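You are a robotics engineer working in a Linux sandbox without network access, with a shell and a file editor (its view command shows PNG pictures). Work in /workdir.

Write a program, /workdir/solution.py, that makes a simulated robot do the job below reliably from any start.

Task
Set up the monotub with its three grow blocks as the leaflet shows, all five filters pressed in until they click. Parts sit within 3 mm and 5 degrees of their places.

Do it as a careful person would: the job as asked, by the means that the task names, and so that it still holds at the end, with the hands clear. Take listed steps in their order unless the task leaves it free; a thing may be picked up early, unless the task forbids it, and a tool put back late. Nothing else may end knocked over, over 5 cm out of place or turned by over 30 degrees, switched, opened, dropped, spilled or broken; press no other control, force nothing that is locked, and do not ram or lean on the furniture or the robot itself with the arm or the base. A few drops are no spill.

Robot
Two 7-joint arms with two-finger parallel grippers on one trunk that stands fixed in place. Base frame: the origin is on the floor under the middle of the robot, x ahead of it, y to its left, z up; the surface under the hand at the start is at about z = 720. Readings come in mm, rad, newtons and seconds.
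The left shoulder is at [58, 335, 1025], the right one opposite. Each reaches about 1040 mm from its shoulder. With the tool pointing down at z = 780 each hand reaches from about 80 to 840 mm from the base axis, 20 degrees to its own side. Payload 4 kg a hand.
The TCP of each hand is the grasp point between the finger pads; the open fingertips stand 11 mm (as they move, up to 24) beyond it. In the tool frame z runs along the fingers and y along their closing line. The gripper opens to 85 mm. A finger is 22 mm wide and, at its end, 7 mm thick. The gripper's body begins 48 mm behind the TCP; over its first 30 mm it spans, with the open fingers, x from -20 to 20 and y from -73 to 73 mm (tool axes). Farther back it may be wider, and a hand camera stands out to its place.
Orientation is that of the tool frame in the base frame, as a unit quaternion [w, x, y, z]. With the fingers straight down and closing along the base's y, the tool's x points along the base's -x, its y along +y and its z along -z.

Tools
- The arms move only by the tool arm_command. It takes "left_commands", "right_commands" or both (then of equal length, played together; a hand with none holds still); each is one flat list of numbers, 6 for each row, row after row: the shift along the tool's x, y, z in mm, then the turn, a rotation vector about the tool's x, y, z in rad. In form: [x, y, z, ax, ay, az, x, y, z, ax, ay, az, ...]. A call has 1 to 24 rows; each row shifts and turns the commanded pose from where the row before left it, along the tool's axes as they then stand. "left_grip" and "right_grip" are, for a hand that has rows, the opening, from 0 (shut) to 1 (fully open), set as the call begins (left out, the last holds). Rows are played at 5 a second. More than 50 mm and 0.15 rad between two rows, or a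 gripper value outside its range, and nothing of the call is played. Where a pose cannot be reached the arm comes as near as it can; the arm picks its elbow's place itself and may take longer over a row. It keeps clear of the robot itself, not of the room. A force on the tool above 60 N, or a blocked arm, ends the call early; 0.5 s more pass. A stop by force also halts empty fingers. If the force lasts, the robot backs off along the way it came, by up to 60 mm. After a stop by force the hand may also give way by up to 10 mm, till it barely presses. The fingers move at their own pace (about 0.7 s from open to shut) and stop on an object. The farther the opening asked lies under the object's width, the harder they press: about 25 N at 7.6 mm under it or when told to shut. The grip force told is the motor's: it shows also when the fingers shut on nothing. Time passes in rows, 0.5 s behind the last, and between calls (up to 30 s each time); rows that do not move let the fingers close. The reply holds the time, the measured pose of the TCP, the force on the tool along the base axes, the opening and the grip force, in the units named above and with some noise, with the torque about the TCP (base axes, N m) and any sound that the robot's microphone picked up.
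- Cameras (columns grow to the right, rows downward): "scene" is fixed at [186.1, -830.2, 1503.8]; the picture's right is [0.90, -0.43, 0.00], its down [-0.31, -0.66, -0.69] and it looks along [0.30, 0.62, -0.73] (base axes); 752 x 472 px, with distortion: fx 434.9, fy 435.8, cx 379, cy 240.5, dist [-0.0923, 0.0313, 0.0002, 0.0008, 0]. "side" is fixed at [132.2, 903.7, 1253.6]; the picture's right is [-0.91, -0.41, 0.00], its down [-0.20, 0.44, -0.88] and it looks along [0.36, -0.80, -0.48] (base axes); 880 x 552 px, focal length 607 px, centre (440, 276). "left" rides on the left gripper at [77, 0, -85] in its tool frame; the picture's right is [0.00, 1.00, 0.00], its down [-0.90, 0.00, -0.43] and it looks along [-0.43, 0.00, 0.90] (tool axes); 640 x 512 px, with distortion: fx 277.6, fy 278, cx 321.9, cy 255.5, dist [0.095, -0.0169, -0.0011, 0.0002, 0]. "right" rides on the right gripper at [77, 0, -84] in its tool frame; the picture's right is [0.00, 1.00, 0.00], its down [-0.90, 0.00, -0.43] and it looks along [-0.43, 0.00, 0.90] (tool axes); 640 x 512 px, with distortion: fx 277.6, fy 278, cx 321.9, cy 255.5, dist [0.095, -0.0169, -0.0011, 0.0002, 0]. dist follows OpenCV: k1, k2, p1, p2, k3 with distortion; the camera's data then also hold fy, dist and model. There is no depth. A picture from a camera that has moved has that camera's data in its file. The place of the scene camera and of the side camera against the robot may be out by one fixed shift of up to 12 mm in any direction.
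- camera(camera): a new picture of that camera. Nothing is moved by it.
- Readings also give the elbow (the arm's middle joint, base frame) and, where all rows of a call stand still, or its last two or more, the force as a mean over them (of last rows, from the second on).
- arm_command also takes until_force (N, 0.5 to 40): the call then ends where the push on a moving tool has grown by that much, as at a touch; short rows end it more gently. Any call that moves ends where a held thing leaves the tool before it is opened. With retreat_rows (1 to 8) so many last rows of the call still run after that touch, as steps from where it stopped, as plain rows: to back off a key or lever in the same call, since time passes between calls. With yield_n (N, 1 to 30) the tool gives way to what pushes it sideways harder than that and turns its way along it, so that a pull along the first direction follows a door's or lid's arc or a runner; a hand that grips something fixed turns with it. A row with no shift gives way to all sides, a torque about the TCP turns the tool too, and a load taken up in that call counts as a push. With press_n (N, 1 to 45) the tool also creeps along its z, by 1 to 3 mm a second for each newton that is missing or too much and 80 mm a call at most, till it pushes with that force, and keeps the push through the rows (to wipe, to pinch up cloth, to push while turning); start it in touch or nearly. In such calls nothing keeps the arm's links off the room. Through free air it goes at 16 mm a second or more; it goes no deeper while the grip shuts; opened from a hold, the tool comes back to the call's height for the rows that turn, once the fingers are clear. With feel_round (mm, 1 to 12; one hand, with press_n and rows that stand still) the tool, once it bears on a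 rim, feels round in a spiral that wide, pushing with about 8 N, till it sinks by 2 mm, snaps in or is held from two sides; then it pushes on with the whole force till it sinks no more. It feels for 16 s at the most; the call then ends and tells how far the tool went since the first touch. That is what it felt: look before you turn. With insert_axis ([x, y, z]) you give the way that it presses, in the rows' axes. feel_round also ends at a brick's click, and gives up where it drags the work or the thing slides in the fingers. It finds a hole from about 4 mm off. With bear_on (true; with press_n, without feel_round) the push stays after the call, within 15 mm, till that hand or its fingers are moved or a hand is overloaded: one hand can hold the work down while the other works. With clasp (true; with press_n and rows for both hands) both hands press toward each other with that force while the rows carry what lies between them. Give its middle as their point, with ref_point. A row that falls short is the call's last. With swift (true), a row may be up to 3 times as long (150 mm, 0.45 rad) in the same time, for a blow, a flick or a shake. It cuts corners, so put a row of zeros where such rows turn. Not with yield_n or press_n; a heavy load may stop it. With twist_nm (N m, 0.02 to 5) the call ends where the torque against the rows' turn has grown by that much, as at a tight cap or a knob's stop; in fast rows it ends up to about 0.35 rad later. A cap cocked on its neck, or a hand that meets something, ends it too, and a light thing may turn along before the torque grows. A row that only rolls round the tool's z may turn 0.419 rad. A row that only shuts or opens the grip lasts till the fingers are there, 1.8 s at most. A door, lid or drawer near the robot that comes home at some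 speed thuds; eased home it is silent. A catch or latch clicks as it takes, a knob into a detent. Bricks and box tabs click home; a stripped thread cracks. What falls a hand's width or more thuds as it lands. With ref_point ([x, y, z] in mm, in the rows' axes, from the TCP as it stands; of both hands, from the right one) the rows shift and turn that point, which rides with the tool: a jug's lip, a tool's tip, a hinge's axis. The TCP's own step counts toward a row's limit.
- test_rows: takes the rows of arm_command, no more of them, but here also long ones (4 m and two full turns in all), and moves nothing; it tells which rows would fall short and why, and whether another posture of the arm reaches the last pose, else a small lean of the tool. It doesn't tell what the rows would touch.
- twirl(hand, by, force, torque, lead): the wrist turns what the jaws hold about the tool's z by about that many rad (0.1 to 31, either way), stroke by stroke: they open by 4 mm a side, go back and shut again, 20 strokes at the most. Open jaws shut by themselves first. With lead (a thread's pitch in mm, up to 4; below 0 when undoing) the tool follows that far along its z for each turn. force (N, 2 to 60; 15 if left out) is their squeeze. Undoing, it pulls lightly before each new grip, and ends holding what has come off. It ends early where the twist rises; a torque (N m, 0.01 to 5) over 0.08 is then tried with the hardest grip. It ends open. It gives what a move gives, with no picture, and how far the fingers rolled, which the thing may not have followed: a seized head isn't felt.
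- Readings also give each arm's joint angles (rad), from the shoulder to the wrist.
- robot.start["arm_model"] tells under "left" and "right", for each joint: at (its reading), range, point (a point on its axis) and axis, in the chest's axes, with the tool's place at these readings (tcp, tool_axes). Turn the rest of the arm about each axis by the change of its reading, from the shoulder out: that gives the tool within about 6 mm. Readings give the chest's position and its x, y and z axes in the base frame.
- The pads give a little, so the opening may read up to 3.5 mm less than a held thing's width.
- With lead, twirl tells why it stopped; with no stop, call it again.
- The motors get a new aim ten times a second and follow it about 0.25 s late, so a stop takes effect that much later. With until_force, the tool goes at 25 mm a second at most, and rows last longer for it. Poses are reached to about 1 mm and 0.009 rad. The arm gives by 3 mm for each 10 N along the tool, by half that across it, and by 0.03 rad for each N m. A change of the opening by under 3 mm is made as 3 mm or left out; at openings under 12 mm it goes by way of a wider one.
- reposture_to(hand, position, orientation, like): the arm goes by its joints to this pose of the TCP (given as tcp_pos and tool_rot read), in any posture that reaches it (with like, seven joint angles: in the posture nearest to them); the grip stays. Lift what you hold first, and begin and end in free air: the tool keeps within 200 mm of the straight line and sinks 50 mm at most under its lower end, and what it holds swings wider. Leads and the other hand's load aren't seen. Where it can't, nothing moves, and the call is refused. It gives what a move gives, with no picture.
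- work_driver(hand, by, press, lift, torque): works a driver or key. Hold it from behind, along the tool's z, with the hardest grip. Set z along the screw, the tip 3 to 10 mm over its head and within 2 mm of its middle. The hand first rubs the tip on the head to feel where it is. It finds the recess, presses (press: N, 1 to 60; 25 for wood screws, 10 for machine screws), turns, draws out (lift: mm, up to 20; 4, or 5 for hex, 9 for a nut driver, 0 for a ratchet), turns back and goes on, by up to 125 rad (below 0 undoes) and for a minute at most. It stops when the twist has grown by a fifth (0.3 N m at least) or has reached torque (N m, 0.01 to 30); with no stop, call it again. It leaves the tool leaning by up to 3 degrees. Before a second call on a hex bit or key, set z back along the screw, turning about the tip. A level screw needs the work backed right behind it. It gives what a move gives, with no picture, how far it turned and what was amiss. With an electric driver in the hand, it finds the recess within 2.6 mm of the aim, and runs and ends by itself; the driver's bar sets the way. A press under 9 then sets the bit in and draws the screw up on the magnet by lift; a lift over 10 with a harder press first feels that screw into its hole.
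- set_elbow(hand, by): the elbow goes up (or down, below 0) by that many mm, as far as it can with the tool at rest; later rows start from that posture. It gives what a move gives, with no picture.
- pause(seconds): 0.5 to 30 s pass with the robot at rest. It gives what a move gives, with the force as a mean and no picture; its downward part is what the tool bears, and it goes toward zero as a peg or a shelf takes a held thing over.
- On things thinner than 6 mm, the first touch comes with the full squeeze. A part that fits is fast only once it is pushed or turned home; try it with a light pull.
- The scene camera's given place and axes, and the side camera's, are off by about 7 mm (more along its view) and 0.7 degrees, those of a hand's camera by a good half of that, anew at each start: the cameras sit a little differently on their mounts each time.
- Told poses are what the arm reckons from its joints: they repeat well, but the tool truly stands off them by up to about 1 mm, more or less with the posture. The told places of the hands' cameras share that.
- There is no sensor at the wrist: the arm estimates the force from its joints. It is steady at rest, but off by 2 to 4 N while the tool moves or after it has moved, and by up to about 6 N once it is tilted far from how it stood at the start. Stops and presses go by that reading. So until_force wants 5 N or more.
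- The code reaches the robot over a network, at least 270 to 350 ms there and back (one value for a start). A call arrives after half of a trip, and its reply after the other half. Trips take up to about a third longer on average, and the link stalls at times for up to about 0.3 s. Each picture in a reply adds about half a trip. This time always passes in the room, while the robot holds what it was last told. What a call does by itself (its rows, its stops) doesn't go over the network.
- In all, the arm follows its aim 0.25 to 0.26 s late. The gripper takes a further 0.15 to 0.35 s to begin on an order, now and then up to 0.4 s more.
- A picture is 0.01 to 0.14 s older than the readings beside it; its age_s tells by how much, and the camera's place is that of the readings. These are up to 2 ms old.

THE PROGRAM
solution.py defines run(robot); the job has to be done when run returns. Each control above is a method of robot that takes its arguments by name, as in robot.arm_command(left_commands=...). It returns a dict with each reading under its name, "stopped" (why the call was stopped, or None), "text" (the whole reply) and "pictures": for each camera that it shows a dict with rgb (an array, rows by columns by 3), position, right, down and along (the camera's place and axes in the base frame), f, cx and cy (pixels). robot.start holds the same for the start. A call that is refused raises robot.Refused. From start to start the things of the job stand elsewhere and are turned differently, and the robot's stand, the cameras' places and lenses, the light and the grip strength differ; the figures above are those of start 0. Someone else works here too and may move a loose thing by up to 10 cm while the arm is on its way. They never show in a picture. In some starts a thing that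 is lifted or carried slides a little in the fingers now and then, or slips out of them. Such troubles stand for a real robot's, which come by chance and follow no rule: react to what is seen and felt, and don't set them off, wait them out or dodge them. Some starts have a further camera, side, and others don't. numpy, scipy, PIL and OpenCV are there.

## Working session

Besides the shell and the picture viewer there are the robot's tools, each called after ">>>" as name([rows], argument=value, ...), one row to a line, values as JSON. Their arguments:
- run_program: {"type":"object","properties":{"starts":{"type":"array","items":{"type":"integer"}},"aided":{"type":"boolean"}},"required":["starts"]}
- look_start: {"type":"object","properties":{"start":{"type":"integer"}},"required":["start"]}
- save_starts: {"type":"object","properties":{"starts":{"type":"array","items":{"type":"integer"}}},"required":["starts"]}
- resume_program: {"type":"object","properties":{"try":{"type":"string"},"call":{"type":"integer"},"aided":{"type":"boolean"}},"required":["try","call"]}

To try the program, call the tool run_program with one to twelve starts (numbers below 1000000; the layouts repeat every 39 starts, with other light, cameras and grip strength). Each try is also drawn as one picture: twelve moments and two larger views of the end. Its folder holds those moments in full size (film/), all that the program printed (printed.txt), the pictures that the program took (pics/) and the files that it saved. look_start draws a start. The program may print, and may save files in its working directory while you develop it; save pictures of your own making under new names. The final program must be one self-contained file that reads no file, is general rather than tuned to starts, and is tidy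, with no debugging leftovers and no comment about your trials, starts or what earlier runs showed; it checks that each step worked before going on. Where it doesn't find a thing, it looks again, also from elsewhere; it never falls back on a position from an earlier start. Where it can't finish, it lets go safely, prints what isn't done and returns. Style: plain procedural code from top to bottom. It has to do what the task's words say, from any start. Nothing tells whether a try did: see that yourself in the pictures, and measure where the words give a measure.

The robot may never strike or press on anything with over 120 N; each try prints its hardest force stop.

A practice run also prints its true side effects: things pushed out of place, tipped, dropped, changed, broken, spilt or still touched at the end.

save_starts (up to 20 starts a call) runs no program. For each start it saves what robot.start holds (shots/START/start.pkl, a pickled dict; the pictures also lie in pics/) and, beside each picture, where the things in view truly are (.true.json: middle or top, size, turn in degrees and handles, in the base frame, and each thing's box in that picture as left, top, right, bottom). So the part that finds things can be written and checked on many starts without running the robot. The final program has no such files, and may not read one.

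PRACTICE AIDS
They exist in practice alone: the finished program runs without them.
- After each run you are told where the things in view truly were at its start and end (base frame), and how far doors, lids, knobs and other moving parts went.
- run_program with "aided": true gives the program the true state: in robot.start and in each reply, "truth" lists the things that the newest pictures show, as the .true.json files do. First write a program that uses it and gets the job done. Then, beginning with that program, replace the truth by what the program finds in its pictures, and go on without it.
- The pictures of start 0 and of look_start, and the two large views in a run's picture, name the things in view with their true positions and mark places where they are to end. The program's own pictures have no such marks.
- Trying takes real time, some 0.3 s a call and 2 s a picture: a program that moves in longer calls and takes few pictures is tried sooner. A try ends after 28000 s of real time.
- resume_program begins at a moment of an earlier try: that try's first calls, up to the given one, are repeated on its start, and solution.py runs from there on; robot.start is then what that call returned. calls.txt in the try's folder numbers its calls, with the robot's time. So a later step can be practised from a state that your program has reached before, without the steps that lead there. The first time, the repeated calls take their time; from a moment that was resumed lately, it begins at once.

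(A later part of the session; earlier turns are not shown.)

```bash
cd /workdir && cat src/e_plan.py
```

```text
# ---------------------------------------------------------------- planning
# Each way of doing a thing has a cost, which is infinite where it cannot be done.
# A grip is a pose of the tool on a part, with the part's width between the pads.

def grips_of(width, tips, spot, yaws, pitches, rolls=(0,)):
    """The grips from above that put the fingertips at a height.

    With rolls the part may be taken askew, to reach farther: it comes straight as the fingers shut.
    """
    grips = []
    for yaw, pitch in product(yaws, pitches):
        tip, back = at(*spot, tips + 11 * abs(np.sin(np.radians(pitch)))), at(z=-fingertip(width))
        takes = [((roll / 5) ** 2, raised(tip, abs(roll) / 7) @ pointing(yaw, pitch, roll) @ back) for roll in rolls]
        grips.append(Record(cost=(pitch / 15) ** 2, width=width, tool=tip @ pointing(yaw, pitch) @ back, takes=takes))
    return grips


def turning_grips(kind):
    """The grips from all sides, for a part that has fallen over."""
    grips = []
    for cost, width, line, depths in HANDLING[kind.name].pinches:
        for yaw, pitch, depth in product((0, 180), range(0, 360, 15), depths):
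            tool = line @ pointing(yaw, pitch) @ at(z=depth - fingertip(width))
            if distances(carry(tool, gripper_skin(width + 8)), kind.solids).min() > 0:
                grips.append(Record(cost=cost + (8 - depth) / 2, width=width, tool=tool, takes=[(0, tool)]))
    return grips


def handling(grips, wider, looser, pinches=()):
    """A part's grips, how much wider than the part the fingers open to take it and to let it go,
    and its pinches: lines along the y axis of a frame, each with a cost, a width and depths."""
    return Record(grips=grips, wider=wider, looser=looser, pinches=pinches)


def pinch(width, x, z):
    return [(0, width, at(x, 0, z), (8, 2, -3))]


HANDLING = {
    GRID.name: handling(grips_of(6, 21.5, (41.4, 0), (90, -90), range(9, 28, 3), range(-24, 25, 4)), 24, 16),
    BLOCK.name: handling(grips_of(55, 36, (0, 0), (90,), range(-10, 31, 5), range(-12, 13, 4)), 15, 6,
                         [(abs(y) / 4, width, at(0, y, 29.75) @ across, (-8,))
                          for y in (-45, 0, 45) for width, across in ((55, rz(90)), (59.5, rx(90)))]),
    LID.name: handling(grips_of(14, 18.5, (0, 0), (90, -90), range(-15, 41, 5)), 26, 20),
    VENT.name: handling(grips_of(37, 10, (13, 0), (180, 0), range(-15, 16, 5)), 15, 13, pinch(37, 5, 18.5)),
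    NOZZLE.name: handling(grips_of(30, 17, (0, 0), (0,), range(-15, 31, 5)), 20, 16, pinch(30, 0, 21)),
    GAUGE.name: handling(grips_of(50, 12.5, (0, 0), (0,), range(-10, 21, 5)), 18, 16, pinch(50, 0, 18.5)),
    FAN.name: handling(grips_of(50, 11, (0, 0), (0,), range(-10, 21, 5)), 18, 16, pinch(50, 0, 12)),
    CAP.name: handling(grips_of(49.5, 7, (0, 0), (0,), range(-10, 21, 5)), 18, 16, pinch(49.5, 0, 11.5))}
TABLETOP = [box(2000, 2000, 0, TABLE + 2)]
EXIT = 45    # how far a tool is drawn out from a grip before it goes straight up
NEARLY = 17    # how far before its seat a vent filter is lined up


def strain(hand, *poses):
    """How awkward the worst of these tool poses is for an arm."""
    worst = 0
    for pose in poses:
        tilt, line = angle_of(-pose[2, 2]), wrist_of(pose) - SHOULDER[hand]
        twist = abs((heading(pose[:3, 0]) - heading(line) + 180) % 360 - 180)
        if tilt > 63 or not NEAREST < norm(line) < FARTHEST or twist > 150:
            return np.inf
        forearm, fingers = (heading([way[:2] @ unit(line[:2]), -way[2]])
                            for way in (wrist_of(pose) - elbow_of(hand, pose), pose[:3, 2]))
        excesses = [max(norm(line) - 680, 320 - norm(line)) / 25, (twist - 90) / 30, (tilt - 30) / 4,
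                    (abs(fingers - forearm - 57) - 50) / 6]
        worst = max(worst, np.square(np.maximum(excesses, 0)).sum() + max(-SIDE[hand] * pose[1, 3], 0) / 100)
    return worst


def nearness(points, solids, room, least):
    """The cost of points coming nearer to the solids than room; they must keep a least distance."""
    gap = distances(points, solids).min(initial=1e3)
    return np.inf if gap < least else (max(room - gap, 0) / 2) ** 2


def tightness(tool, opening, solids, room=8, least=1):
    """The cost of the gripper coming nearer to the solids than it should."""
    axis = tool @ np.array([(20, 0, -70, 1), (0, 0, -240, 1)]).T
    solids = solids[(solids @ axis).max(axis=1).min(axis=1, initial=1e3) < 140]
    return nearness(carry(tool, gripper_skin(round(opening))), solids, room, least)


def arm_points(hand, pose):
    """Points along the forearm and the gripper."""
    return np.r_[np.linspace(elbow_of(hand, pose), wrist_of(pose), 8), np.linspace(wrist_of(pose), pose[:3, 3], 8),
                 carry(pose, [(65, 0, -100)])]


def crowding(hand, pose, other):
    """The cost of an arm coming near the other one, whose tool is at the pose other."""
    gap = norm(arm_points(hand, pose)[:, None] - arm_points(OTHER[hand], other), axis=2).min()
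    return np.inf if gap < 125 else (max(220 - gap, 0) / 30) ** 2


def cheapest(ways, further=lambda way: 0):
    """Of ways that have a cost the one that costs least with its further cost added, or None."""
    best = None
    for way in sorted(ways, key=lambda way: way.cost):
        if way.cost >= (best.cost if best else np.inf):
            break
        way.cost += further(way)
        if way.cost < (best.cost if best else np.inf):
            best = way
    return best


def plan_exit(tool, pads, opening, load=np.zeros((0, 3))):
    """The best way to draw a tool and the points of its load out along the pads of a grip, so far that they can go
    straight up. It slants where they lie under something that juts out of the tub."""
    solids = solids_of(company(KIT.tub))

    def further(way):
        return max(tightness(shifted(tool, length * way.outward), opening, some)
                   + nearness(load + length * way.outward, some, 4, -4)
                   for length, some in ((15, solids), (30, solids), (EXIT, shadows(solids))))
    return cheapest([Record(cost=(slant / 20) ** 2, outward=way_out(pads, slant)) for slant in range(-60, 61, 20)],
                    further)


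def plan_take(hand, thing, pose, grip):
    """The best way to take a thing at a pose with a grip. The fingers may just brush a loose neighbour."""
    placed = company(KIT.tub)
    firm, loose = np.r_[solids_of(placed), TABLETOP], solids_of(KIT.things, thing, *placed)
    ways = []
    for like, (cost, tool) in product(thing.kind.likenesses, grip.takes):
        cost += strain(hand, pose @ like @ tool, raised(pose @ like @ tool, 30))
        cost += 100 * (pose @ like @ grip.tool)[2, 1] ** 2
        ways += [Record(cost=cost + more, like=like, tool=like @ tool, opening=grip.width + wider)
                 for more, wider in ((0, HANDLING[thing.kind.name].wider), (6, 6)) if grip.width > 20 or not more]

    def further(way):
        tool = pose @ way.tool
        cost = tightness(tool, way.opening, firm) + tightness(tool, way.opening, loose, least=-4)
        way.exit = cost < np.inf and plan_exit(tool, pose @ way.like @ grip.tool, way.opening,
                                               carry(pose, thing.kind.edges[:, 0]))
        return cost + way.exit.cost if way.exit else np.inf
    return cheapest(ways, further)


def plan_brace(hand, vent, pusher):
    """The best way for a hand to pinch a wall of the tub while the other pushes at a vent."""
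    end = rz(heading(vent[:3, 0]))
    line = (inv(end) @ vent)[1, 3]
    spots = [(-143.5, y, 90, 0) for y in (-45, 0, 45)]
    spots += [(x, y, 0, 4) for x in (-100, -50, 0) for y in (-98.5, 98.5)]
    ways = []
    for x, y, yaw, cost in spots:
        for grip in grips_of(3, 114, (x, y), (yaw, yaw + 180), range(-20, 41, 10)):
            tool = KIT.tub.pose @ end @ grip.tool
            ways.append(Record(cost=cost + grip.cost + ((y - line) / 45) ** 2 + strain(hand, tool, raised(tool, 40)),
                               tool=end @ grip.tool))
    solids = solids_of(KIT.things, KIT.tub)
    return cheapest(ways, lambda way: crowding(hand, KIT.tub.pose @ way.tool, pusher)
                    + tightness(KIT.tub.pose @ way.tool, 25, solids))


def parting(pose, tool, opening):
    """Where a tool that has set a block down leaning goes once it is open: so far outward that its
    inner fingertip has pushed the block, which slips inward as it comes upright, back to its pose."""
    local = inv(pose) @ tool
    side = np.sign(local[0, 2])
    tips = carry(local, [(x, y * opening / 2, fingertip(opening)) for x in (-11, 11) for y in (-1, 1)])
    return pose @ at(side * (-27.5 - np.sort(side * tips[:, 0])[1])) @ local


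def plan_put(hand, thing, seats, grip, width):
    """The best way to bring a thing, with the tool at the pose grip on it, to one of some seats."""
    solids = np.r_[solids_of(KIT.things, thing), TABLETOP]
    ways = []
    for seat, like in product(seats, thing.kind.likenesses):
        local = seat.local @ seat.lean @ like
        tool = seat.base.pose @ local @ grip
        opening = width + max(HANDLING[thing.kind.name].looser, 10 * (seat.base is KIT.table))
        ways.append(Record(cost=seat.cost + strain(hand, tool, raised(tool, seat.entry)),
                           seat=seat, local=local, opening=opening))

    def further(way):
        tool = way.seat.base.pose @ way.local @ grip
        if way.seat.by_wall:
            tool = parting(place_of(way.seat), tool, way.opening)
        cost = tightness(tool, way.opening, solids, 6)
        if thing.kind is VENT and way.seat.base is KIT.tub:
            stretch = norm(wrist_of(shifted(tool, NEARLY * place_of(way.seat)[:3, 0])) - SHOULDER[hand]) - FARTHEST
            way.brace = stretch < 5 and plan_brace(OTHER[hand], way.seat.local, tool)
            cost += way.brace.cost + (max(stretch + 12, 0) / 4) ** 2 if way.brace else np.inf
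        return cost
    return cheapest(ways, further)


def plan_pull(thing, seats):
    """A way to pull the tub a little nearer, if a vent is almost out of reach and nothing lies in the way, or None."""
    shift = -30 * place_of(seats[0])[:3, 0]
    loose = np.concatenate([carry(other.pose, other.kind.edges[:, 0]) for other in loose_ones()])
    if shift[0] > -20 or distances(loose - shift, solids_of([KIT.tub])).min() < 20:
        return None
    for hand, grip in product(HANDS, HANDLING[VENT.name].grips):
        put = plan_put(hand, thing, seats, grip.tool, grip.width)
        if put and put.cost < 18:
            return None
    braces = {hand: plan_brace(hand, seats[0].local, PARKED[OTHER[hand]]) for hand in HANDS}
    return cheapest(Record(cost=way.cost, hand=hand, tool=way.tool, shift=shift) for hand, way in braces.items() if way)


def plan_move(thing, pose, seats, grips=None):
    """The best way to bring a thing from a pose to one of some seats with one grip, unlike those that failed."""
    def further(way):
        way.take = plan_take(way.hand, thing, pose, way.grip)
        way.put = way.take and plan_put(way.hand, thing, seats, way.grip.tool, way.grip.width)
        if not way.put:
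            return np.inf
        likenesses = [apart(tool, pose @ way.take.tool)[1] < 8 for hand, tool in thing.failed if hand == way.hand]
        return way.take.cost + way.put.cost + 4 * len(likenesses) + 8 * sum(likenesses)
    return cheapest([Record(cost=grip.cost, hand=hand, grip=grip, thing=thing)
                     for hand, grip in product(HANDS, grips or HANDLING[thing.kind.name].grips)], further)


def seat_of(base, local, entry, cost=0.0, lean=np.eye(4), by_wall=False):
    """A place on a base, which a part comes down to from the height entry, leaning if need be."""
    return Record(base=base, local=local, entry=entry, cost=cost, lean=lean, by_wall=by_wall)


def place_of(seat):
    return seat.base.pose @ seat.local


def block_seats(grid, pocket):
    """A block's seat. Next to the tub's wall the block leans inward, to leave room for the hand."""
    local = inv(grid.pose) @ halfway(KIT.tub.pose @ pocket, grid.pose @ raised(pocket, -4))
    side = np.sign(pocket[0, 3])
    if not side:
        return [seat_of(grid, local, 125)]
    return [seat_of(grid, local, 125, lean / 3, at(1.3 * side) @ about((-24 * side, 0, 4), ry(-lean * side)), True)
            for lean in range(6, 14)]


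def vent_seats(vent):
    """A filter's seat, also with the filter rolled about its stem, which lets the arm lean sideways."""
    return [seat_of(KIT.tub, vent, 40, 2 * abs(roll), about(VENT.middle, rx(roll))) for roll in (0, -20, 20)]


def free_seats(thing, attitude=np.eye(4)):
    """Seats for a thing on the bare table among the other things, those handy for both arms first."""
    solids = solids_of(KIT.things, thing)
    points = carry(attitude, thing.kind.edges[:, 0] - thing.kind.middle)
    lean = at(z=-points[:, 2].min()) @ attitude @ at(*-thing.kind.middle)
    body = np.concatenate([points[::3] * (share, share, 0) + 2 * UP for share in (1, 0.7, 0.4)])
    upright = tilt_of(attitude) < 1
    places = product(range(340, 781, 40), range(-600, 601, 40))
    for x, y in sorted(places, key=lambda place: np.hypot(place[0] - 58, abs(place[1]) + 335)):
        for yaw in range(0, max(thing.kind.period, 1) if upright else 360, 30):
            points = carry(at(x, y, TABLE) @ rz(yaw), body)
            if distances(points, KIT.area).max() < 0 and distances(points, solids).min() > (20 if upright else 35):
                yield seat_of(KIT.table, at(x, y) @ rz(yaw), 15, np.hypot(x - 58, abs(y) + 335) / 50, lean)


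def plan_relay(thing, seats):
    """A way to a free seat from which the thing can be brought on, or None."""
    ways = []
    for seat in islice(free_seats(thing), 150):
        way = plan_move(thing, thing.pose, [seat])
        onward = way and plan_move(thing, place_of(seat), seats)
        if onward:
            way.cost += onward.cost
            ways.append(way)
        if len(ways) == 5:
            break
    return cheapest(ways)


def plan_turn(thing):
    """A way to set a fallen thing down upright, or so far over that it tips upright; failing that,
    on its side or at least in a handier place."""
    grips = [grip for grip in turning_grips(thing.kind)
             if any(plan_take(hand, thing, thing.pose, grip) for hand in HANDS)]
    leans = (0, 33, -33, 90, -90, 125, -125) if thing.kind is BLOCK else (0, 75, -75, 90, -90)
    for attitude in [ry(lean) for lean in leans] + [rx(90), rx(-90), ry(180)]:
        way = grips and plan_move(thing, thing.pose, list(islice(free_seats(thing, attitude), 100)), grips)
        if way:
            return way
    return None


def plan_step(things, seats):
    """The best way to bring one of some things to a seat, or else a step nearer to it."""
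    ways = [plan_move(thing, thing.pose, seats) for thing in things]
    way = cheapest(filter(None, ways), lambda way: apart(way.thing.pose, place_of(way.put.seat))[0] / 30)
    for thing in things:
        way = way or (tilt_of(thing.pose) < 45 and plan_relay(thing, seats)) or plan_turn(thing)
    return way


def cells_of(points):
    return np.int32(np.clip(points[:, :2] / 10 + (0, 100), 0, 199))


def terrain(floor, *but):
    """The heights of what stands on the table, widened by a margin, in cells of 10 mm.

    Behind the kit, where the leaflet leans, they rise as well.
    """
    behind = KIT.area[0, KIT.area[0, :, 0] > 0.3]
    beyond = (np.mgrid[0:2000:10, -1000:1000:10].transpose(1, 2, 0) @ behind[:, :2].T + behind[:, 3]).max(axis=2)
    heights = np.float32(TABLE + np.clip(1.4 * (beyond - 40), floor, 270))
    for thing in KIT.things:
        if not any(thing is other for other in but):
            points = carry(thing.pose, thing.kind.edges[:, 0])
            outline = cv2.convexHull(cells_of(points)[:, ::-1].copy())
            heights = np.maximum(heights, cv2.fillConvexPoly(0 * heights, outline, points[:, 2].max()))
    return cv2.dilate(heights, np.ones((7, 7)))


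def headroom(heights, points):
    """How far the points stand above the terrain, less a margin."""
    return (points[:, 2] - heights[tuple(cells_of(points).T)]).min() - 22


def plan_detour(hand, pose, load, step):
    """A path that brings the points of a load to a pose, round small things that it would knock away if it fell."""
    big = [thing for thing in KIT.things if thing.placed or thing.kind.radius > 50 or not known(thing)]
    small = terrain(0, BOT.held[hand], *big) > TABLE
    direct = path_through(hand, [pose], step)
    aside = unit(np.cross(UP, (pose - direct[0])[:3, 3]))
    paths = [direct]
    for offset in range(-240, 241, 60):
        via = shifted(direct[len(direct) // 2], offset * aside)
        if strain(hand, via) < 10 and distances(via[None, :3, 3], KIT.area)[0] < -60:
            paths.append(path_through(hand, [via, pose], step))
    return min(paths, key=lambda path: sum(1 + 4 * small[tuple(cells_of(carry(some, load)).T)].any() for some in path))


def posts_for(hand, target, place, heights):
    """The ways for a hand to have its camera at or above a place, with a target well in view."""
    posts = []
    for yaw, pitch in product(range(0, 360, 30), range(-30, 46, 15)):
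        tool = viewpoint(place, yaw, pitch)
        tool = raised(tool, max(-headroom(heights, carry(tool, gripper_skin(OPEN)[::7])), 0))
        x, y, z = unit(carry(inv(tool @ MOUNT), target))
        if z > 0.85 and y < 0.1:
            posts.append(Record(cost=strain(hand, tool) + (x / 0.2) ** 2 + (y / 0.2 + 0.5) ** 2, hand=hand, tool=tool))
    return posts
```

```bash
cd /workdir && sed -n 1,320p src/f_act.py
```

```text
# ---------------------------------------------------------------- getting about

PARKED = {hand: at(380, 500 * SIDE[hand], 1020) @ pointing(180) for hand in HANDS}


def follow(hand):
    """Lets what a hand holds go along with it, and checks that it is still held."""
    thing = BOT.held[hand]
    if thing:
        thing.pose = BOT.tool[hand] @ inv(thing.grip)
        if width_of(hand) < thing.width - 4 or 'left the tool' in str(BOT.reply['stopped']):
            BOT.held[hand] = None
            lose(thing)
            expect(False, f'the {thing.kind.name} slipped out of the fingers')


def go(hand, *poses, **options):
    ended = move({hand: poses}, **options)
    follow(hand)
    return ended


def creep(hand, *poses, step=5.0, force=8):
    """Moves slowly and stops at a touch. Tells whether the hand got to the last pose."""
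    go(hand, *poses, step=step, until_force=force)
    return apart(BOT.tool[hand], poses[-1])[0] < 3


def close_in(hand, pose):
    """Corrects the place of a hand that is nearly at a pose till it is there."""
    for _ in range(4):
        distance, angle = apart(BOT.tool[hand], pose)
        if distance < 0.7 and angle < 0.4:
            return
        go(hand, pose, step=3)


def load_of(hand):
    """Points of what a hand holds, in the tool frame."""
    thing = BOT.held[hand]
    return carry(inv(thing.grip), thing.kind.edges[:, 0]) if thing else np.zeros((0, 3))


def drawn_out(hand, tool):
    """Where a hand goes from a pose to come clear of what it is at."""
    way = plan_exit(tool, tool, width_of(hand), carry(tool, load_of(hand)))
    return shifted(tool, EXIT * (way.outward if way else way_out(tool)))


def rise(hand, height):
    """Draws a hand out along its fingers and then straight up to a height."""
    clear = drawn_out(hand, BOT.tool[hand])
    go(hand, clear, step=15)
    go(hand, raised(clear, max(height - clear[2, 3], 0)))


def flipped(hand):
    """Whether the shoulder or the wrist of an arm has turned over, so that a joint may soon run into its end."""
    joints = np.array(BOT.reply[hand + '_joint angles'])
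    return joints[[1, 5]].min() < -0.3 or np.abs(joints[[0, 2, 4]]).max() > 2.5


def unflip(hand):
    """Brings an arm that has flipped back to its usual posture, high above the table."""
    if flipped(hand):
        note('UNFLIP', hand, np.round(BOT.reply[hand + '_joint angles'], 2))  #D
        rise(hand, 1080)
        pose = raised(PARKED[hand], 60)
        try:
            keep(BOT.robot.reposture_to(hand=hand, position=pose[:3, 3].tolist(), like=[0, 0.4, 0, 1.5, 0, 1.3, 0],
                                        orientation=np.roll(Rotation.from_matrix(pose[:3, :3]).as_quat(), 1).tolist()))
        except BOT.robot.Refused:
            note('REFUSED')  #D
            go(hand, pose)
        follow(hand)


def route(hand, pose, step, opening):
    """Poses that lead to a pose over whatever is in between, with a load no higher than it has to be."""
    thing = BOT.held[hand]
    points = np.r_[gripper_skin(round(max(width_of(hand), opening or 0)))[::3], load_of(hand)]
    heights = terrain(0 if thing and all(map(known, KIT.things)) else 130, thing)
    path = plan_detour(hand, pose, load_of(hand), step) if thing else path_through(hand, [pose], step)
    places = np.array([some[:3, 3] for some in path])
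    needs = places[:, 2] - [headroom(heights, carry(some, points)) for some in path]
    needs[[0, -1]] = np.maximum(needs, places[:, 2])[[0, -1]]
    levels = (needs - 1.3 * norm(places[:, None, :2] - places[:, :2], axis=2)).max(axis=1)
    return [raised(some, level - some[2, 3]) for some, level in zip(path, levels)]


def travel(hand, pose, opening=None):
    """Goes to a pose, slowly with a load. Tells whether the arm reaches it."""
    step = 25 if BOT.held[hand] else 40
    for _ in range(2):
        unflip(hand)
        way = route(hand, pose, step, opening) if max(apart(BOT.tool[hand], pose)) > 12 else []
        expect(go(hand, *way, pose, step=1.25 * step - 1, opening=opening), 'the way was blocked')
        distance, angle = apart(BOT.tool[hand], within_reach(hand, pose))
        if distance < 8 and angle < 3:
            return True
        note('SHORT', hand, round(distance), round(angle), np.round(BOT.reply[hand + '_joint angles'], 2))  #D
    return False


def reach(hand, pose, opening=None):
    expect(travel(hand, pose, opening), f'the {hand} arm falls short')


def park(hand):
    if apart(BOT.tool[hand], PARKED[hand])[0] > 20:
        travel(hand, PARKED[hand], OPEN)


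# ---------------------------------------------------------------- looking over the table

def tour():
    """Pictures of the whole table from above, each time from other places."""
    shift = np.array([(0, 0, 0), (-70, 60, -30), (50, -40, 20)][KIT.tours % 3])
    KIT.tours += 1
    views = []
    for hand in HANDS:
        unflip(hand)
        if BOT.tool[hand][2, 3] < 980:
            park(hand)
    for place, pitch in (((560, 480, 1150), 5), ((720, 270, 1150), 30)):
        move({hand: [viewpoint((place + shift) * (1, SIDE[hand], 1), 180, pitch)] for hand in HANDS}, opening=OPEN)
        views += [look(hand) for hand in HANDS]
    for hand in HANDS:
        post = viewpoint(((560, 90, 1170) + shift) * (1, SIDE[hand], 1), 90 * SIDE[hand], 20)
        move({hand: [post], OTHER[hand]: [PARKED[OTHER[hand]]]})
        views.append(look(hand))
    return views


def views_round(place, radius):
    """Close pictures, from four sides, of something at a place."""
    views, distance, heights = [], 70 + 0.85 * radius, terrain(130)
    for side in spokes(4, 0.5):
        eye = place + distance * np.r_[side, 1.5]
        post = cheapest([post for hand in HANDS for post in posts_for(hand, place, eye, heights)],
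                        lambda post: 5 * (views != [] and post.hand != views[-1].hand))
        if post:
            park(OTHER[post.hand])
            travel(post.hand, post.tool, OPEN)
            views.append(look(post.hand))
    return views


def examine(thing, overview):
    """Finds a thing that may have fallen, wherever and however it lies."""
    for place in sightings(thing, overview):
        views = views_round(place, thing.kind.radius)
        result = len(views) > 1 and fit_fallen(thing, views, place)
        if result and result.share > thing.kind.sure - 0.12:
            settle(thing, result.pose)
            if tilt_of(thing.pose) < 5 and thing.pose[2, 3] < TABLE + 3:
                thing.pose = at(*thing.pose[:2, 3], TABLE) @ rz(heading(thing.pose[:3, 0]))
            thing.examined = True
            note('EXAMINED', thing.kind.name, show(thing.pose), round(result.share, 2))  #D
            return


def find_all(views, things):
    """Finds things again, or anew where they stand upright. Loose ones that are not found are lost."""
    for thing in things:
        if not (known(thing) and locate(thing, views)):
            result = search(thing, views, *WHOLE_TABLE)
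            if result:
                settle(thing, result.pose)
            elif not thing.placed:
                lose(thing)


def survey():
    """Looks for everything on the table again, closely for the things that are in doubt or not found."""
    views = tour()
    for thing in loose_ones():
        if thing.doubtful:
            lose(thing)
    find_all(views, [KIT.top] + list(filter(known, loose_ones())))
    for thing in loose_ones():
        if not known(thing):
            examine(thing, views)
        thing.doubtful = False


def first_survey():
    """Calibrates the hand cameras on the fingers and the things, and finds the things."""
    views = [view_of(hand, BOT.robot.start['pictures'][hand]) for hand in HANDS] + tour()
    for view in views[2:4]:
        find_pads(view)
    calibrate(views, [], (3, 2, 2, 1.5))
    for some in (KIT.things[:3], KIT.things[3:]):
        find_all(views, some)
        calibrate(views, list(filter(known, KIT.things)), (4, 3, 2, 2, 1.5))
    for _ in range(2):
        if not all(map(known, KIT.things)):
            more = tour()
            find_all(more, [thing for thing in KIT.things if not known(thing)])
            views += more
    expect(known(KIT.tub), 'the tub cannot be found')
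    found = list(filter(known, KIT.things))
    feet = np.concatenate([carry(thing.pose, thing.kind.edges[:, 0])[:, :2] for thing in found])
    KIT.area = np.insert(ConvexHull(feet).equations, 2, 0, axis=1)[None]
    patterns = [speckles(thing.pose, views, solids_of(found, thing)) for thing in found if thing.kind is BLOCK]
    KIT.speckles = [pattern for pattern in patterns if pattern is not None]
    note('survey', [(t.kind.name, show(t.pose)) for t in KIT.things], [show(inv(MOUNT) @ BOT.mount[h]) for h in HANDS])  #D


def stays(thing, view):
    """Finds a thing again, from higher up if need be. Tells whether it still is where it was."""
    hand, before = view.hand, thing.pose
    sure = locate(thing, [view]) > thing.kind.sure
    if not sure:
        rise(hand, 1080)
        least = 0 if thing.placed or thing.examined else thing.kind.sure
        expect(locate(thing, [look(hand)]) > least, f'the {thing.kind.name} is not as it was')
    distance, angle = apart(before, thing.pose)
    if distance > 8 or (angle > 6 and thing.kind.period):
        return False
    if not sure:
        go(hand, drawn_out(hand, view.tool))
        creep(hand, view.tool)
    return True


def watch(hand):
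    """A picture of the tub's rim, best from a corner, past the big part that the other hand holds over it."""
    posts, heights, target = [], terrain(130), carry(KIT.tub.pose, (0, 0, 60))
    for side in spokes(24):
        for post in posts_for(hand, target, carry(KIT.tub.pose, (*300 * side, 290)), heights):
            post.cost += 12 * (side[0] ** 2 - side[1] ** 2) ** 2
            posts.append(post)
    post = cheapest(posts, lambda post: crowding(hand, post.tool, BOT.tool[OTHER[hand]]))
    expect(post, 'there is no place to watch the tub from')
    travel(hand, post.tool, OPEN)
    return look(hand)


# ---------------------------------------------------------------- taking and putting

def take(way):
    """Takes a thing as planned, looking at it on the way down. Tells False if it has been moved."""
    hand, thing, grip, outward = way.hand, way.thing, way.grip, way.take.exit.outward
    note('take', thing.kind.name, hand, tool_angles(hand, thing.pose @ way.take.tool).round(), round(way.cost, 1), way.take.opening)  #D
    park(OTHER[hand])
    reach(hand, shifted(thing.pose @ way.take.tool, EXIT * outward + 65 * UP), way.take.opening)
    if not stays(thing, look(hand)):
        return False
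    go(hand, shifted(thing.pose @ way.take.tool, EXIT * outward), step=20, rest=2)
    if not stays(thing, look(hand)):
        return False
    arrived = creep(hand, thing.pose @ way.take.tool)
    if not stays(thing, look(hand)):
        rise(hand, 0)
        return False
    expect(arrived, f'something is in the way at the {thing.kind.name}')
    excess = set_grip(hand, grip.width - 12) - grip.width
    note('width', width_of(hand))  #D
    expect(-3.6 < excess < (12 if thing.kind is GRID else 3), f'the fingers missed the {thing.kind.name}')
    in_wall = thing.kind is VENT and any(apart(KIT.tub.pose @ vent, thing.pose)[0] < 25 for vent in VENTS)
    outward = thing.pose[:3, 0] if in_wall else outward
    thing.grip, thing.width, BOT.held[hand] = grip.tool, grip.width, thing
    go(hand, shifted(BOT.tool[hand], EXIT * outward), step=8)
    expect(find_in_hand(thing, look(hand)), f'the {thing.kind.name} cannot be made out in the fingers')
    return True


def let_go(hand, way):
    """Opens a hand and draws it up, clear of what it held."""
    BOT.held[hand] = None
    set_grip(hand, way.opening)
    if way.seat.by_wall:
        target = parting(place_of(way.seat), BOT.tool[hand], way.opening)
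        go(hand, halfway(BOT.tool[hand], target), step=2)
        go(hand, target, step=1)
    go(hand, shifted(BOT.tool[hand], 40 * way_out(BOT.tool[hand])), step=10)


def set_aside(hand, seats):
    """Sets the held thing down on the table, feeling for it. Tells whether its pose is sure."""
    thing = BOT.held[hand]
    way = plan_put(hand, thing, seats, thing.grip, thing.width)
    expect(way, f'there is no room to set the {thing.kind.name} down')
    goal = KIT.table.pose @ way.local
    note('aside', show(goal), tool_angles(hand, goal @ thing.grip).round(), round(way.cost, 1))  #D
    reach(hand, raised(goal, 35) @ thing.grip)
    seen = find_in_hand(thing, look(hand))
    arrived = creep(hand, goal @ thing.grip, step=3)
    let_go(hand, way)
    thing.pose = goal
    return seen and arrived and tilt_of(way.seat.lean) < 1


def aim(hand, seats, offset):
    """Brings the held thing to an offset from the best of its seats, and looks at both. Returns the way."""
    thing = BOT.held[hand]
    big = thing.kind.radius > 100
    for _ in range(4):
        way = plan_put(hand, thing, seats, thing.grip, thing.width)
        expect(way, f'the {thing.kind.name} cannot be put in its place as it is held')
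        held = place_of(way.seat) @ offset @ inv(way.seat.local) @ way.local
        reach(hand, raised(held, way.seat.entry + 20) @ thing.grip)
        view, tub, grip = look(hand), KIT.tub.pose, thing.grip
        still = stays(KIT.top, watch(OTHER[hand]) if big else view)
        expect(find_in_hand(thing, view), f'the {thing.kind.name} cannot be made out in the fingers')
        follow(hand)
        if still and apart(grip, thing.grip)[1] < 5:
            if big and apart(tub, KIT.tub.pose)[0] < 2.5:
                settle(KIT.tub, halfway(tub, KIT.tub.pose))
            note('put', thing.kind.name, tool_angles(hand, way.seat.base.pose @ way.local @ thing.grip).round(), round(way.cost, 1))  #D
            return way
        park(OTHER[hand])
    raise Setback('things do not keep still')


def lower(hand, goal, entry):
    """Lowers the held thing from the height entry to a pose. Tells whether it got there."""
    thing = BOT.held[hand]
    if entry > 50:
```

```bash
cd /workdir && sed -n 321,620p src/f_act.py; cat src/devlog.py devlog.py 2>/dev/null; cat build.sh
```

```text
        go(hand, raised(goal, entry) @ thing.grip, step=10)
        if not creep(hand, raised(goal, 20) @ thing.grip):
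            return False
        find_in_hand(thing, look(hand))
        entry = 16
    go(hand, raised(goal, entry) @ thing.grip, step=10)
    close_in(hand, raised(goal, entry) @ thing.grip)
    if creep(hand, raised(goal, 2.5) @ thing.grip, step=3) and not BOT.reply['stopped']:
        close_in(hand, raised(goal, 2.5) @ thing.grip)
        creep(hand, goal @ thing.grip, step=1)
    note('lowered', show(inv(goal) @ thing.pose), force_on(hand))  #D
    return thing.pose[2, 3] - goal[2, 3] < 3.5


def press(shifts):
    """Pushes on in small steps till there is a click, then eases off. Tells whether it clicked."""
    hand = list(shifts)[0]
    before, steps = force_on(hand), 0

    def push():
        return (before - force_on(hand)) @ unit(shifts[hand])
    while 'snap' not in BOT.heard and steps < 18 and push() < 34:
        nudge(shifts)
        steps += 1
    note('pressed', steps, BOT.heard, [force_on(h) for h in shifts])  #D
    while push() > 2 and steps > 0:
        back = min(max(int(push() / 5), 1), steps)
        nudge({name: -back * shift for name, shift in shifts.items()})
        steps -= back
    follow(hand)
    return 'snap' in BOT.heard


def put_in(hand, seats):
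    """Lowers the held thing into one of its seats; the fan filter is pressed home."""
    thing = BOT.held[hand]
    for _ in range(3):
        way = aim(hand, seats, at())
        goal, BOT.heard = way.seat.base.pose @ way.local, ''
        if thing.kind is CAP:
            done = thing.clicked = lower(hand, raised(goal, 2.5), way.seat.entry) and press({hand: -1.2 * UP})
        else:
            done = lower(hand, goal, way.seat.entry)
        if done:
            let_go(hand, way)
            thing.pose = place_of(way.seat)
            return
        go(hand, raised(goal, way.seat.entry) @ thing.grip, step=12)
    expect(False, f'the {thing.kind.name} does not go into its place')


def brace(hand, grip):
    """Pinches a wall of the tub. Tells False if the tub has been moved."""
    reach(hand, raised(KIT.tub.pose @ grip, 60), 30)
    if not stays(KIT.tub, look(hand)):
        return False
    expect(creep(hand, raised(KIT.tub.pose @ grip, 35), KIT.tub.pose @ grip), 'something is in the way at the wall')
    expect(0.8 < set_grip(hand, 0) < 6, 'the fingers missed the wall')
    return True


def unbrace(hand):
    set_grip(hand, width_of(hand) + 18)
    rise(hand, 0)
    park(hand)


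def pull_tub(way):
    """Pulls the tub along the table by one of its walls."""
    note('PULL', way.hand, way.shift.round())  #D
    park(OTHER[way.hand])
    if brace(way.hand, way.tool):
        KIT.pulled, before = True, BOT.tool[way.hand]
        creep(way.hand, shifted(before, way.shift), step=2, force=25)
        settle(KIT.tub, shifted(KIT.tub.pose, (BOT.tool[way.hand] - before)[:3, 3] * (1, 1, 0)))
        expect(locate(KIT.tub, [look(way.hand)]), 'the tub is not where it was pulled')
        unbrace(way.hand)


def enter_vent(hand, goal):
    """Brings the held filter's stem into a vent and presses it home. Tells whether it clicked."""
    thing, outward = BOT.held[hand], goal[:3, 0]
    before, nearly, home = (shifted(goal, gap * outward) @ thing.grip for gap in (NEARLY + 12, NEARLY, 1))
    go(hand, raised(before, 60), step=20)
    expect(creep(hand, before, nearly) or creep(hand, nearly), 'something is in the way at the vent')
    go(hand, nearly)
    BOT.heard = ''
    creep(hand, home, step=1.5)
    note('entered', show(inv(goal) @ thing.pose), force_on(hand))  #D
    if (thing.pose - goal)[:3, 3] @ outward > 5:
        send({hand: []}, 4, press_n=10, feel_round=4, insert_axis=(-outward @ BOT.tool[hand][:3, :3]).tolist())
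        follow(hand)
        note('felt', show(inv(goal) @ thing.pose), force_on(hand), BOT.reply['text'][:300])  #D
    if (thing.pose - goal)[:3, 3] @ outward < 5 and press({hand: -1.2 * outward, OTHER[hand]: 1.2 * outward}):
        return True
    creep(hand, shifted(BOT.tool[hand], 35 * outward), step=3, force=20)
    return (thing.pose - goal)[:3, 3] @ outward < 12


def push_in(hand, seats):
    """Pushes the held filter into a vent till it clicks, while the other hand holds the tub."""
    thing, helper = BOT.held[hand], OTHER[hand]
    for _ in range(3):
        way = aim(hand, seats, at(55) if thing.grip[0, 0] < 0 else at(10, 0, 45))
        if not brace(helper, way.brace.tool):
            park(helper)
            continue
        view = look(hand)
        expect(locate(KIT.tub, [view]) and find_in_hand(thing, view), 'the filter or its vent cannot be seen')
        goal = KIT.tub.pose @ way.local
        thing.clicked = enter_vent(hand, goal)
        if thing.clicked:
            BOT.held[hand], thing.pose = None, goal
            set_grip(hand, way.opening)
            go(hand, shifted(BOT.tool[hand], 12 * goal[:3, 0]), step=12)
        go(hand, raised(shifted(goal, 40 * goal[:3, 0]), 30) @ thing.grip, step=12)
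        unbrace(helper)
        if thing.clicked:
            return
    expect(False, 'the vent filter does not click')


def look_at_seat(hand, thing):
    """Measures a thing that has been let go in its seat, and what it sits on."""
    go(hand, raised(BOT.tool[hand], 125 if thing.kind.radius > 50 else 25), opening=OPEN)
    view, before = look(hand), KIT.top.pose
    if thing.kind is not LID:
        expect(locate(KIT.top, [view]), 'the tub is not where it was')
    pose = KIT.top.pose @ inv(before) @ thing.pose
    result = fit_thing(thing, pose, [view], PERCHED)
    note('SITS', thing.kind.name, show(inv(pose) @ result.pose), round(result.share, 2), result.count)  #D
    expect(result.share > thing.kind.sure - 0.1, f'the {thing.kind.name} is not where it was put')
    if thing.kind is not VENT and abs(result.pose - pose)[2, 3] < 4.5 and tilt_of(result.pose) < 4:
        result = fit_thing(thing, pose, [view])
        note('LEVEL', thing.kind.name, show(inv(pose) @ result.pose), round(result.share, 2), result.count)  #D
    thing.pose = result.pose


def seated(thing, seat):
    """Whether a thing is in a seat. A filter must have clicked, and then sits fast."""
    kind, error = thing.kind, inv(place_of(seat)) @ likest(thing.kind, thing.pose, place_of(seat))
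    shift = carry(error, kind.middle) - kind.middle
    if kind is VENT or kind is CAP:
        return thing.clicked and norm(shift) < 6
    askew = apart(error, at())[1] if kind.period else tilt_of(error)
    return norm(shift[:2]) < {GRID.name: 2.2, BLOCK.name: 2.8}.get(kind.name, 4) and abs(shift[2]) < 3 and askew < 3.5


# ---------------------------------------------------------------- the job

def free_hands():
    """Takes the empty hands out of the way, and sets down what the others hold."""
    for hand in HANDS:
        if not BOT.held[hand] and apart(BOT.tool[hand], PARKED[hand])[0] > 20:
            set_grip(hand, width_of(hand) + 16)
            rise(hand, 1000)
            park(hand)
    for hand in HANDS:
        if BOT.held[hand]:
            thing = BOT.held[hand]
            lying = [attitude for attitude in (at(), ry(90), ry(-90), rx(90), rx(-90), ry(180))
                     if max((attitude @ like @ inv(thing.pose))[2, 2] for like in thing.kind.likenesses) > 0.6]
            set_aside(hand, [seat for attitude in lying for seat in islice(free_seats(thing, attitude), 300)])


def sitter(kind, seats):
    """The part of a kind that is in one of some seats, and from now on counts as placed, or None."""
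    for thing, seat in product(KIT.things, seats):
        if thing.kind is kind and seated(thing, seat):
            thing.pose, thing.placed = likest(kind, thing.pose, place_of(seat)), True
            return thing
    return None


def bring(kind, seats):
    """Brings a part of a kind into one of some seats, or does what is needed before that."""
    things = loose_ones(kind)
    pull = things and kind is VENT and not KIT.pulled and plan_pull(things[0], seats)
    if pull:
        pull_tub(pull)
        return
    way = plan_step(things, seats)
    expect(way, f'no {kind.name} is found that can be brought to its place')
    hand, thing, tool = way.hand, way.thing, way.thing.pose @ way.take.tool
    try:
        if not take(way):
            return
        if way.put.seat.base is KIT.table:
            thing.doubtful = not set_aside(hand, [way.put.seat])
            return
        (push_in if kind is VENT else put_in)(hand, seats)
        look_at_seat(hand, thing)
    except Setback:
        thing.doubtful = True
        thing.failed += [(hand, tool)] if known(thing) else []
        raise


def install(kind, seats):
    """Sees to it that a part of a kind is in one of some seats, trying again where something goes wrong."""
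    upset = False
    for _ in range(12):
        try:
            if upset or any(thing.doubtful for thing in loose_ones()):
                free_hands()
                survey()
            upset = False
            if not sitter(kind, seats):
                bring(kind, seats)
            if sitter(kind, seats):
                return sitter(kind, seats)
        except Setback as setback:
            print(f'Looking again, as {setback}.')
            upset = True
    raise Setback(f'the {kind.name} could not be put in its place')


def blocks_stay():
    """Looks into the tub. Tells whether its blocks are still in their seats; those that are not count as loose."""
    target, heights = carry(KIT.tub.pose, (0, 0, 70)), terrain(130)
    post = cheapest(post for hand in HANDS for post in posts_for(hand, target, target + (-40, 0, 280), heights))
    if post:
        park(OTHER[post.hand])
        travel(post.hand, post.tool, OPEN)
        view = look(post.hand)
        locate(KIT.tub, [view])
        for block in [thing for thing in KIT.things if thing.kind is BLOCK]:
            result = fit_thing(block, block.pose, [view], PERCHED)
            distance, angle = apart(block.pose, result.pose)
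            note('CHECK', show(inv(block.pose) @ result.pose), round(result.share, 2), result.count)  #D
            block.doubtful = result.share < BLOCK.sure - 0.15 or distance > 5 or angle > 4
            block.placed = not block.doubtful
    return all(thing.placed for thing in KIT.things if thing.kind is BLOCK)


def fill_tub():
    """The steps before the lid. The first block nudges the grid, so it goes where the grid is off toward."""
    grid = install(GRID, [seat_of(KIT.tub, at(z=4), 135)])
    side = 1 if (inv(KIT.tub.pose) @ grid.pose)[0, 3] > 0 else -1
    for x in (82.5 * side, -82.5 * side, 0):
        install(BLOCK, block_seats(grid, at(x, 0, 12)))
    for vent in sorted(VENTS, key=lambda vent: -(KIT.tub.pose @ vent)[0, 3]):
        install(VENT, vent_seats(vent))


def assemble():
    """The steps of the leaflet, in its order."""
    fill_tub()
    if not blocks_stay():
        fill_tub()
    KIT.top = install(LID, [seat_of(KIT.tub, at(z=120) @ rz(yaw), 18) for yaw in (0, 180)])
    install(NOZZLE, [seat_of(KIT.top, at(*NOZZLE_HOLE, 5), 22)])
    install(GAUGE, [seat_of(KIT.top, at(*GAUGE_HOLE, 6), 22)])
    fan = install(FAN, [seat_of(KIT.top, at(*FAN_HOLE, 14), 18)])
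    install(CAP, [seat_of(fan, at(z=18), 16)])


def clear_away():
    """Leaves the hands empty and out of the way. A thing that finds no room is set down where it is."""
    try:
        free_hands()
    except Setback:
        for hand in HANDS:
            if BOT.held[hand]:
                move({hand: [raised(BOT.tool[hand], TABLE - BOT.tool[hand][2, 3])]}, step=5, until_force=6)
                set_grip(hand, width_of(hand) + 16)
                move({hand: [raised(BOT.tool[hand], 120)]})


def begin(robot):
    BOT.robot, BOT.tool, BOT.heard = robot, {}, ''
    BOT.gain = {hand: np.ones(3) for hand in HANDS}
    BOT.mount = {hand: MOUNT for hand in HANDS}
    BOT.held = {hand: None for hand in HANDS}
    keep(robot.start)
    KIT.things = [Record(kind=kind, pose=at(550, 0, -2000), placed=kind is TUB, clicked=False, doubtful=False,
                         examined=False, failed=[]) for kind in PARTS]
    KIT.tub = KIT.top = KIT.things[0]
    KIT.table = Record(pose=at(z=TABLE))
    KIT.area, KIT.tours, KIT.pulled = np.array([[(1, 0, 0, -900)]]), 0, False


def run(robot):
    begin(robot)
    try:
        first_survey()
        assemble()
    except Setback as setback:
        print(f'Stopping, as {setback}.')
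    clear_away()
    undone = [thing.kind.name for thing in loose_ones()]
    print('Not in place: ' + ', '.join(undone) + '.' if undone else 'The monotub is set up.')


# ---- development logging (not part of the final program) ----
_run = run
import warnings; warnings.filterwarnings('ignore', message='Gimbal')
_LOG = []
_OUT = []
def show(T):
    return '(%.1f %.1f %.1f | %.1f %.1f %.1f)' % (*T[:3, 3], *Rotation.from_matrix(T[:3, :3]).as_euler('xyz', degrees=True))
def note(*a):
    if not _OUT: _OUT.append(open('log.txt', 'w', buffering=1))
    print(len(_LOG) - 1, 't%.0f' % BOT.reply['t'], *[str(x).replace('np.float64', '') for x in a], file=_OUT[0])
def run(robot):
    import pickle, traceback, time
    log = _LOG
    del log[:]
    def strip(r):
        d = {k: v for k, v in r.items() if k != 'pictures'}
        d['pictures'] = {c: {a: b for a, b in p.items() if a != 'rgb'} for c, p in r.get('pictures', {}).items()}
        if hasattr(KIT, 'things'):
            d['state'] = ([(t.kind.name, t.pose.copy(), t.placed) for t in KIT.things], dict(BOT.mount))
        return d
    class W:
        Refused = robot.Refused
        start = robot.start
        def __getattr__(self, name):
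            f = getattr(robot, name)
            def g(**kw):
                try:
                    r = f(**kw)
                except robot.Refused as e:
                    log.append((name, kw, {'refused': str(e), 'pictures': {}}))
                    raise
                log.append((name, kw, strip(r)))
                if r.get('truth'): globals()['TRUTH'] = r['truth']
                if r.get('heard') and r['heard'] != 'snap': note('HEARD', r['heard'])
                return r
            return g
    log.append(('start', {}, strip(robot.start)))
    globals()['TRUTH'] = robot.start.get('truth')
    try:
        _run(W())
        if robot.start.get('truth'):
            for c in ('scene', 'side'):
                try: W().camera(camera=c)
                except robot.Refused: pass
    except Exception:
        print(traceback.format_exc()[-200:]); note(traceback.format_exc())
    finally:
        print('cpu', round(time.process_time(), 1), 'calls', len(log) - 1)
        pickle.dump(log, open('log.pkl', 'wb'))
#!/bin/bash
cd /workdir
if [ "$1" = final ]; then cat src/*.py | grep -v '#D$' > solution.py; else cat src/*.py $1 devlog.py > solution.py; fi
python3 -m py_compile solution.py && wc -l solution.py
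```

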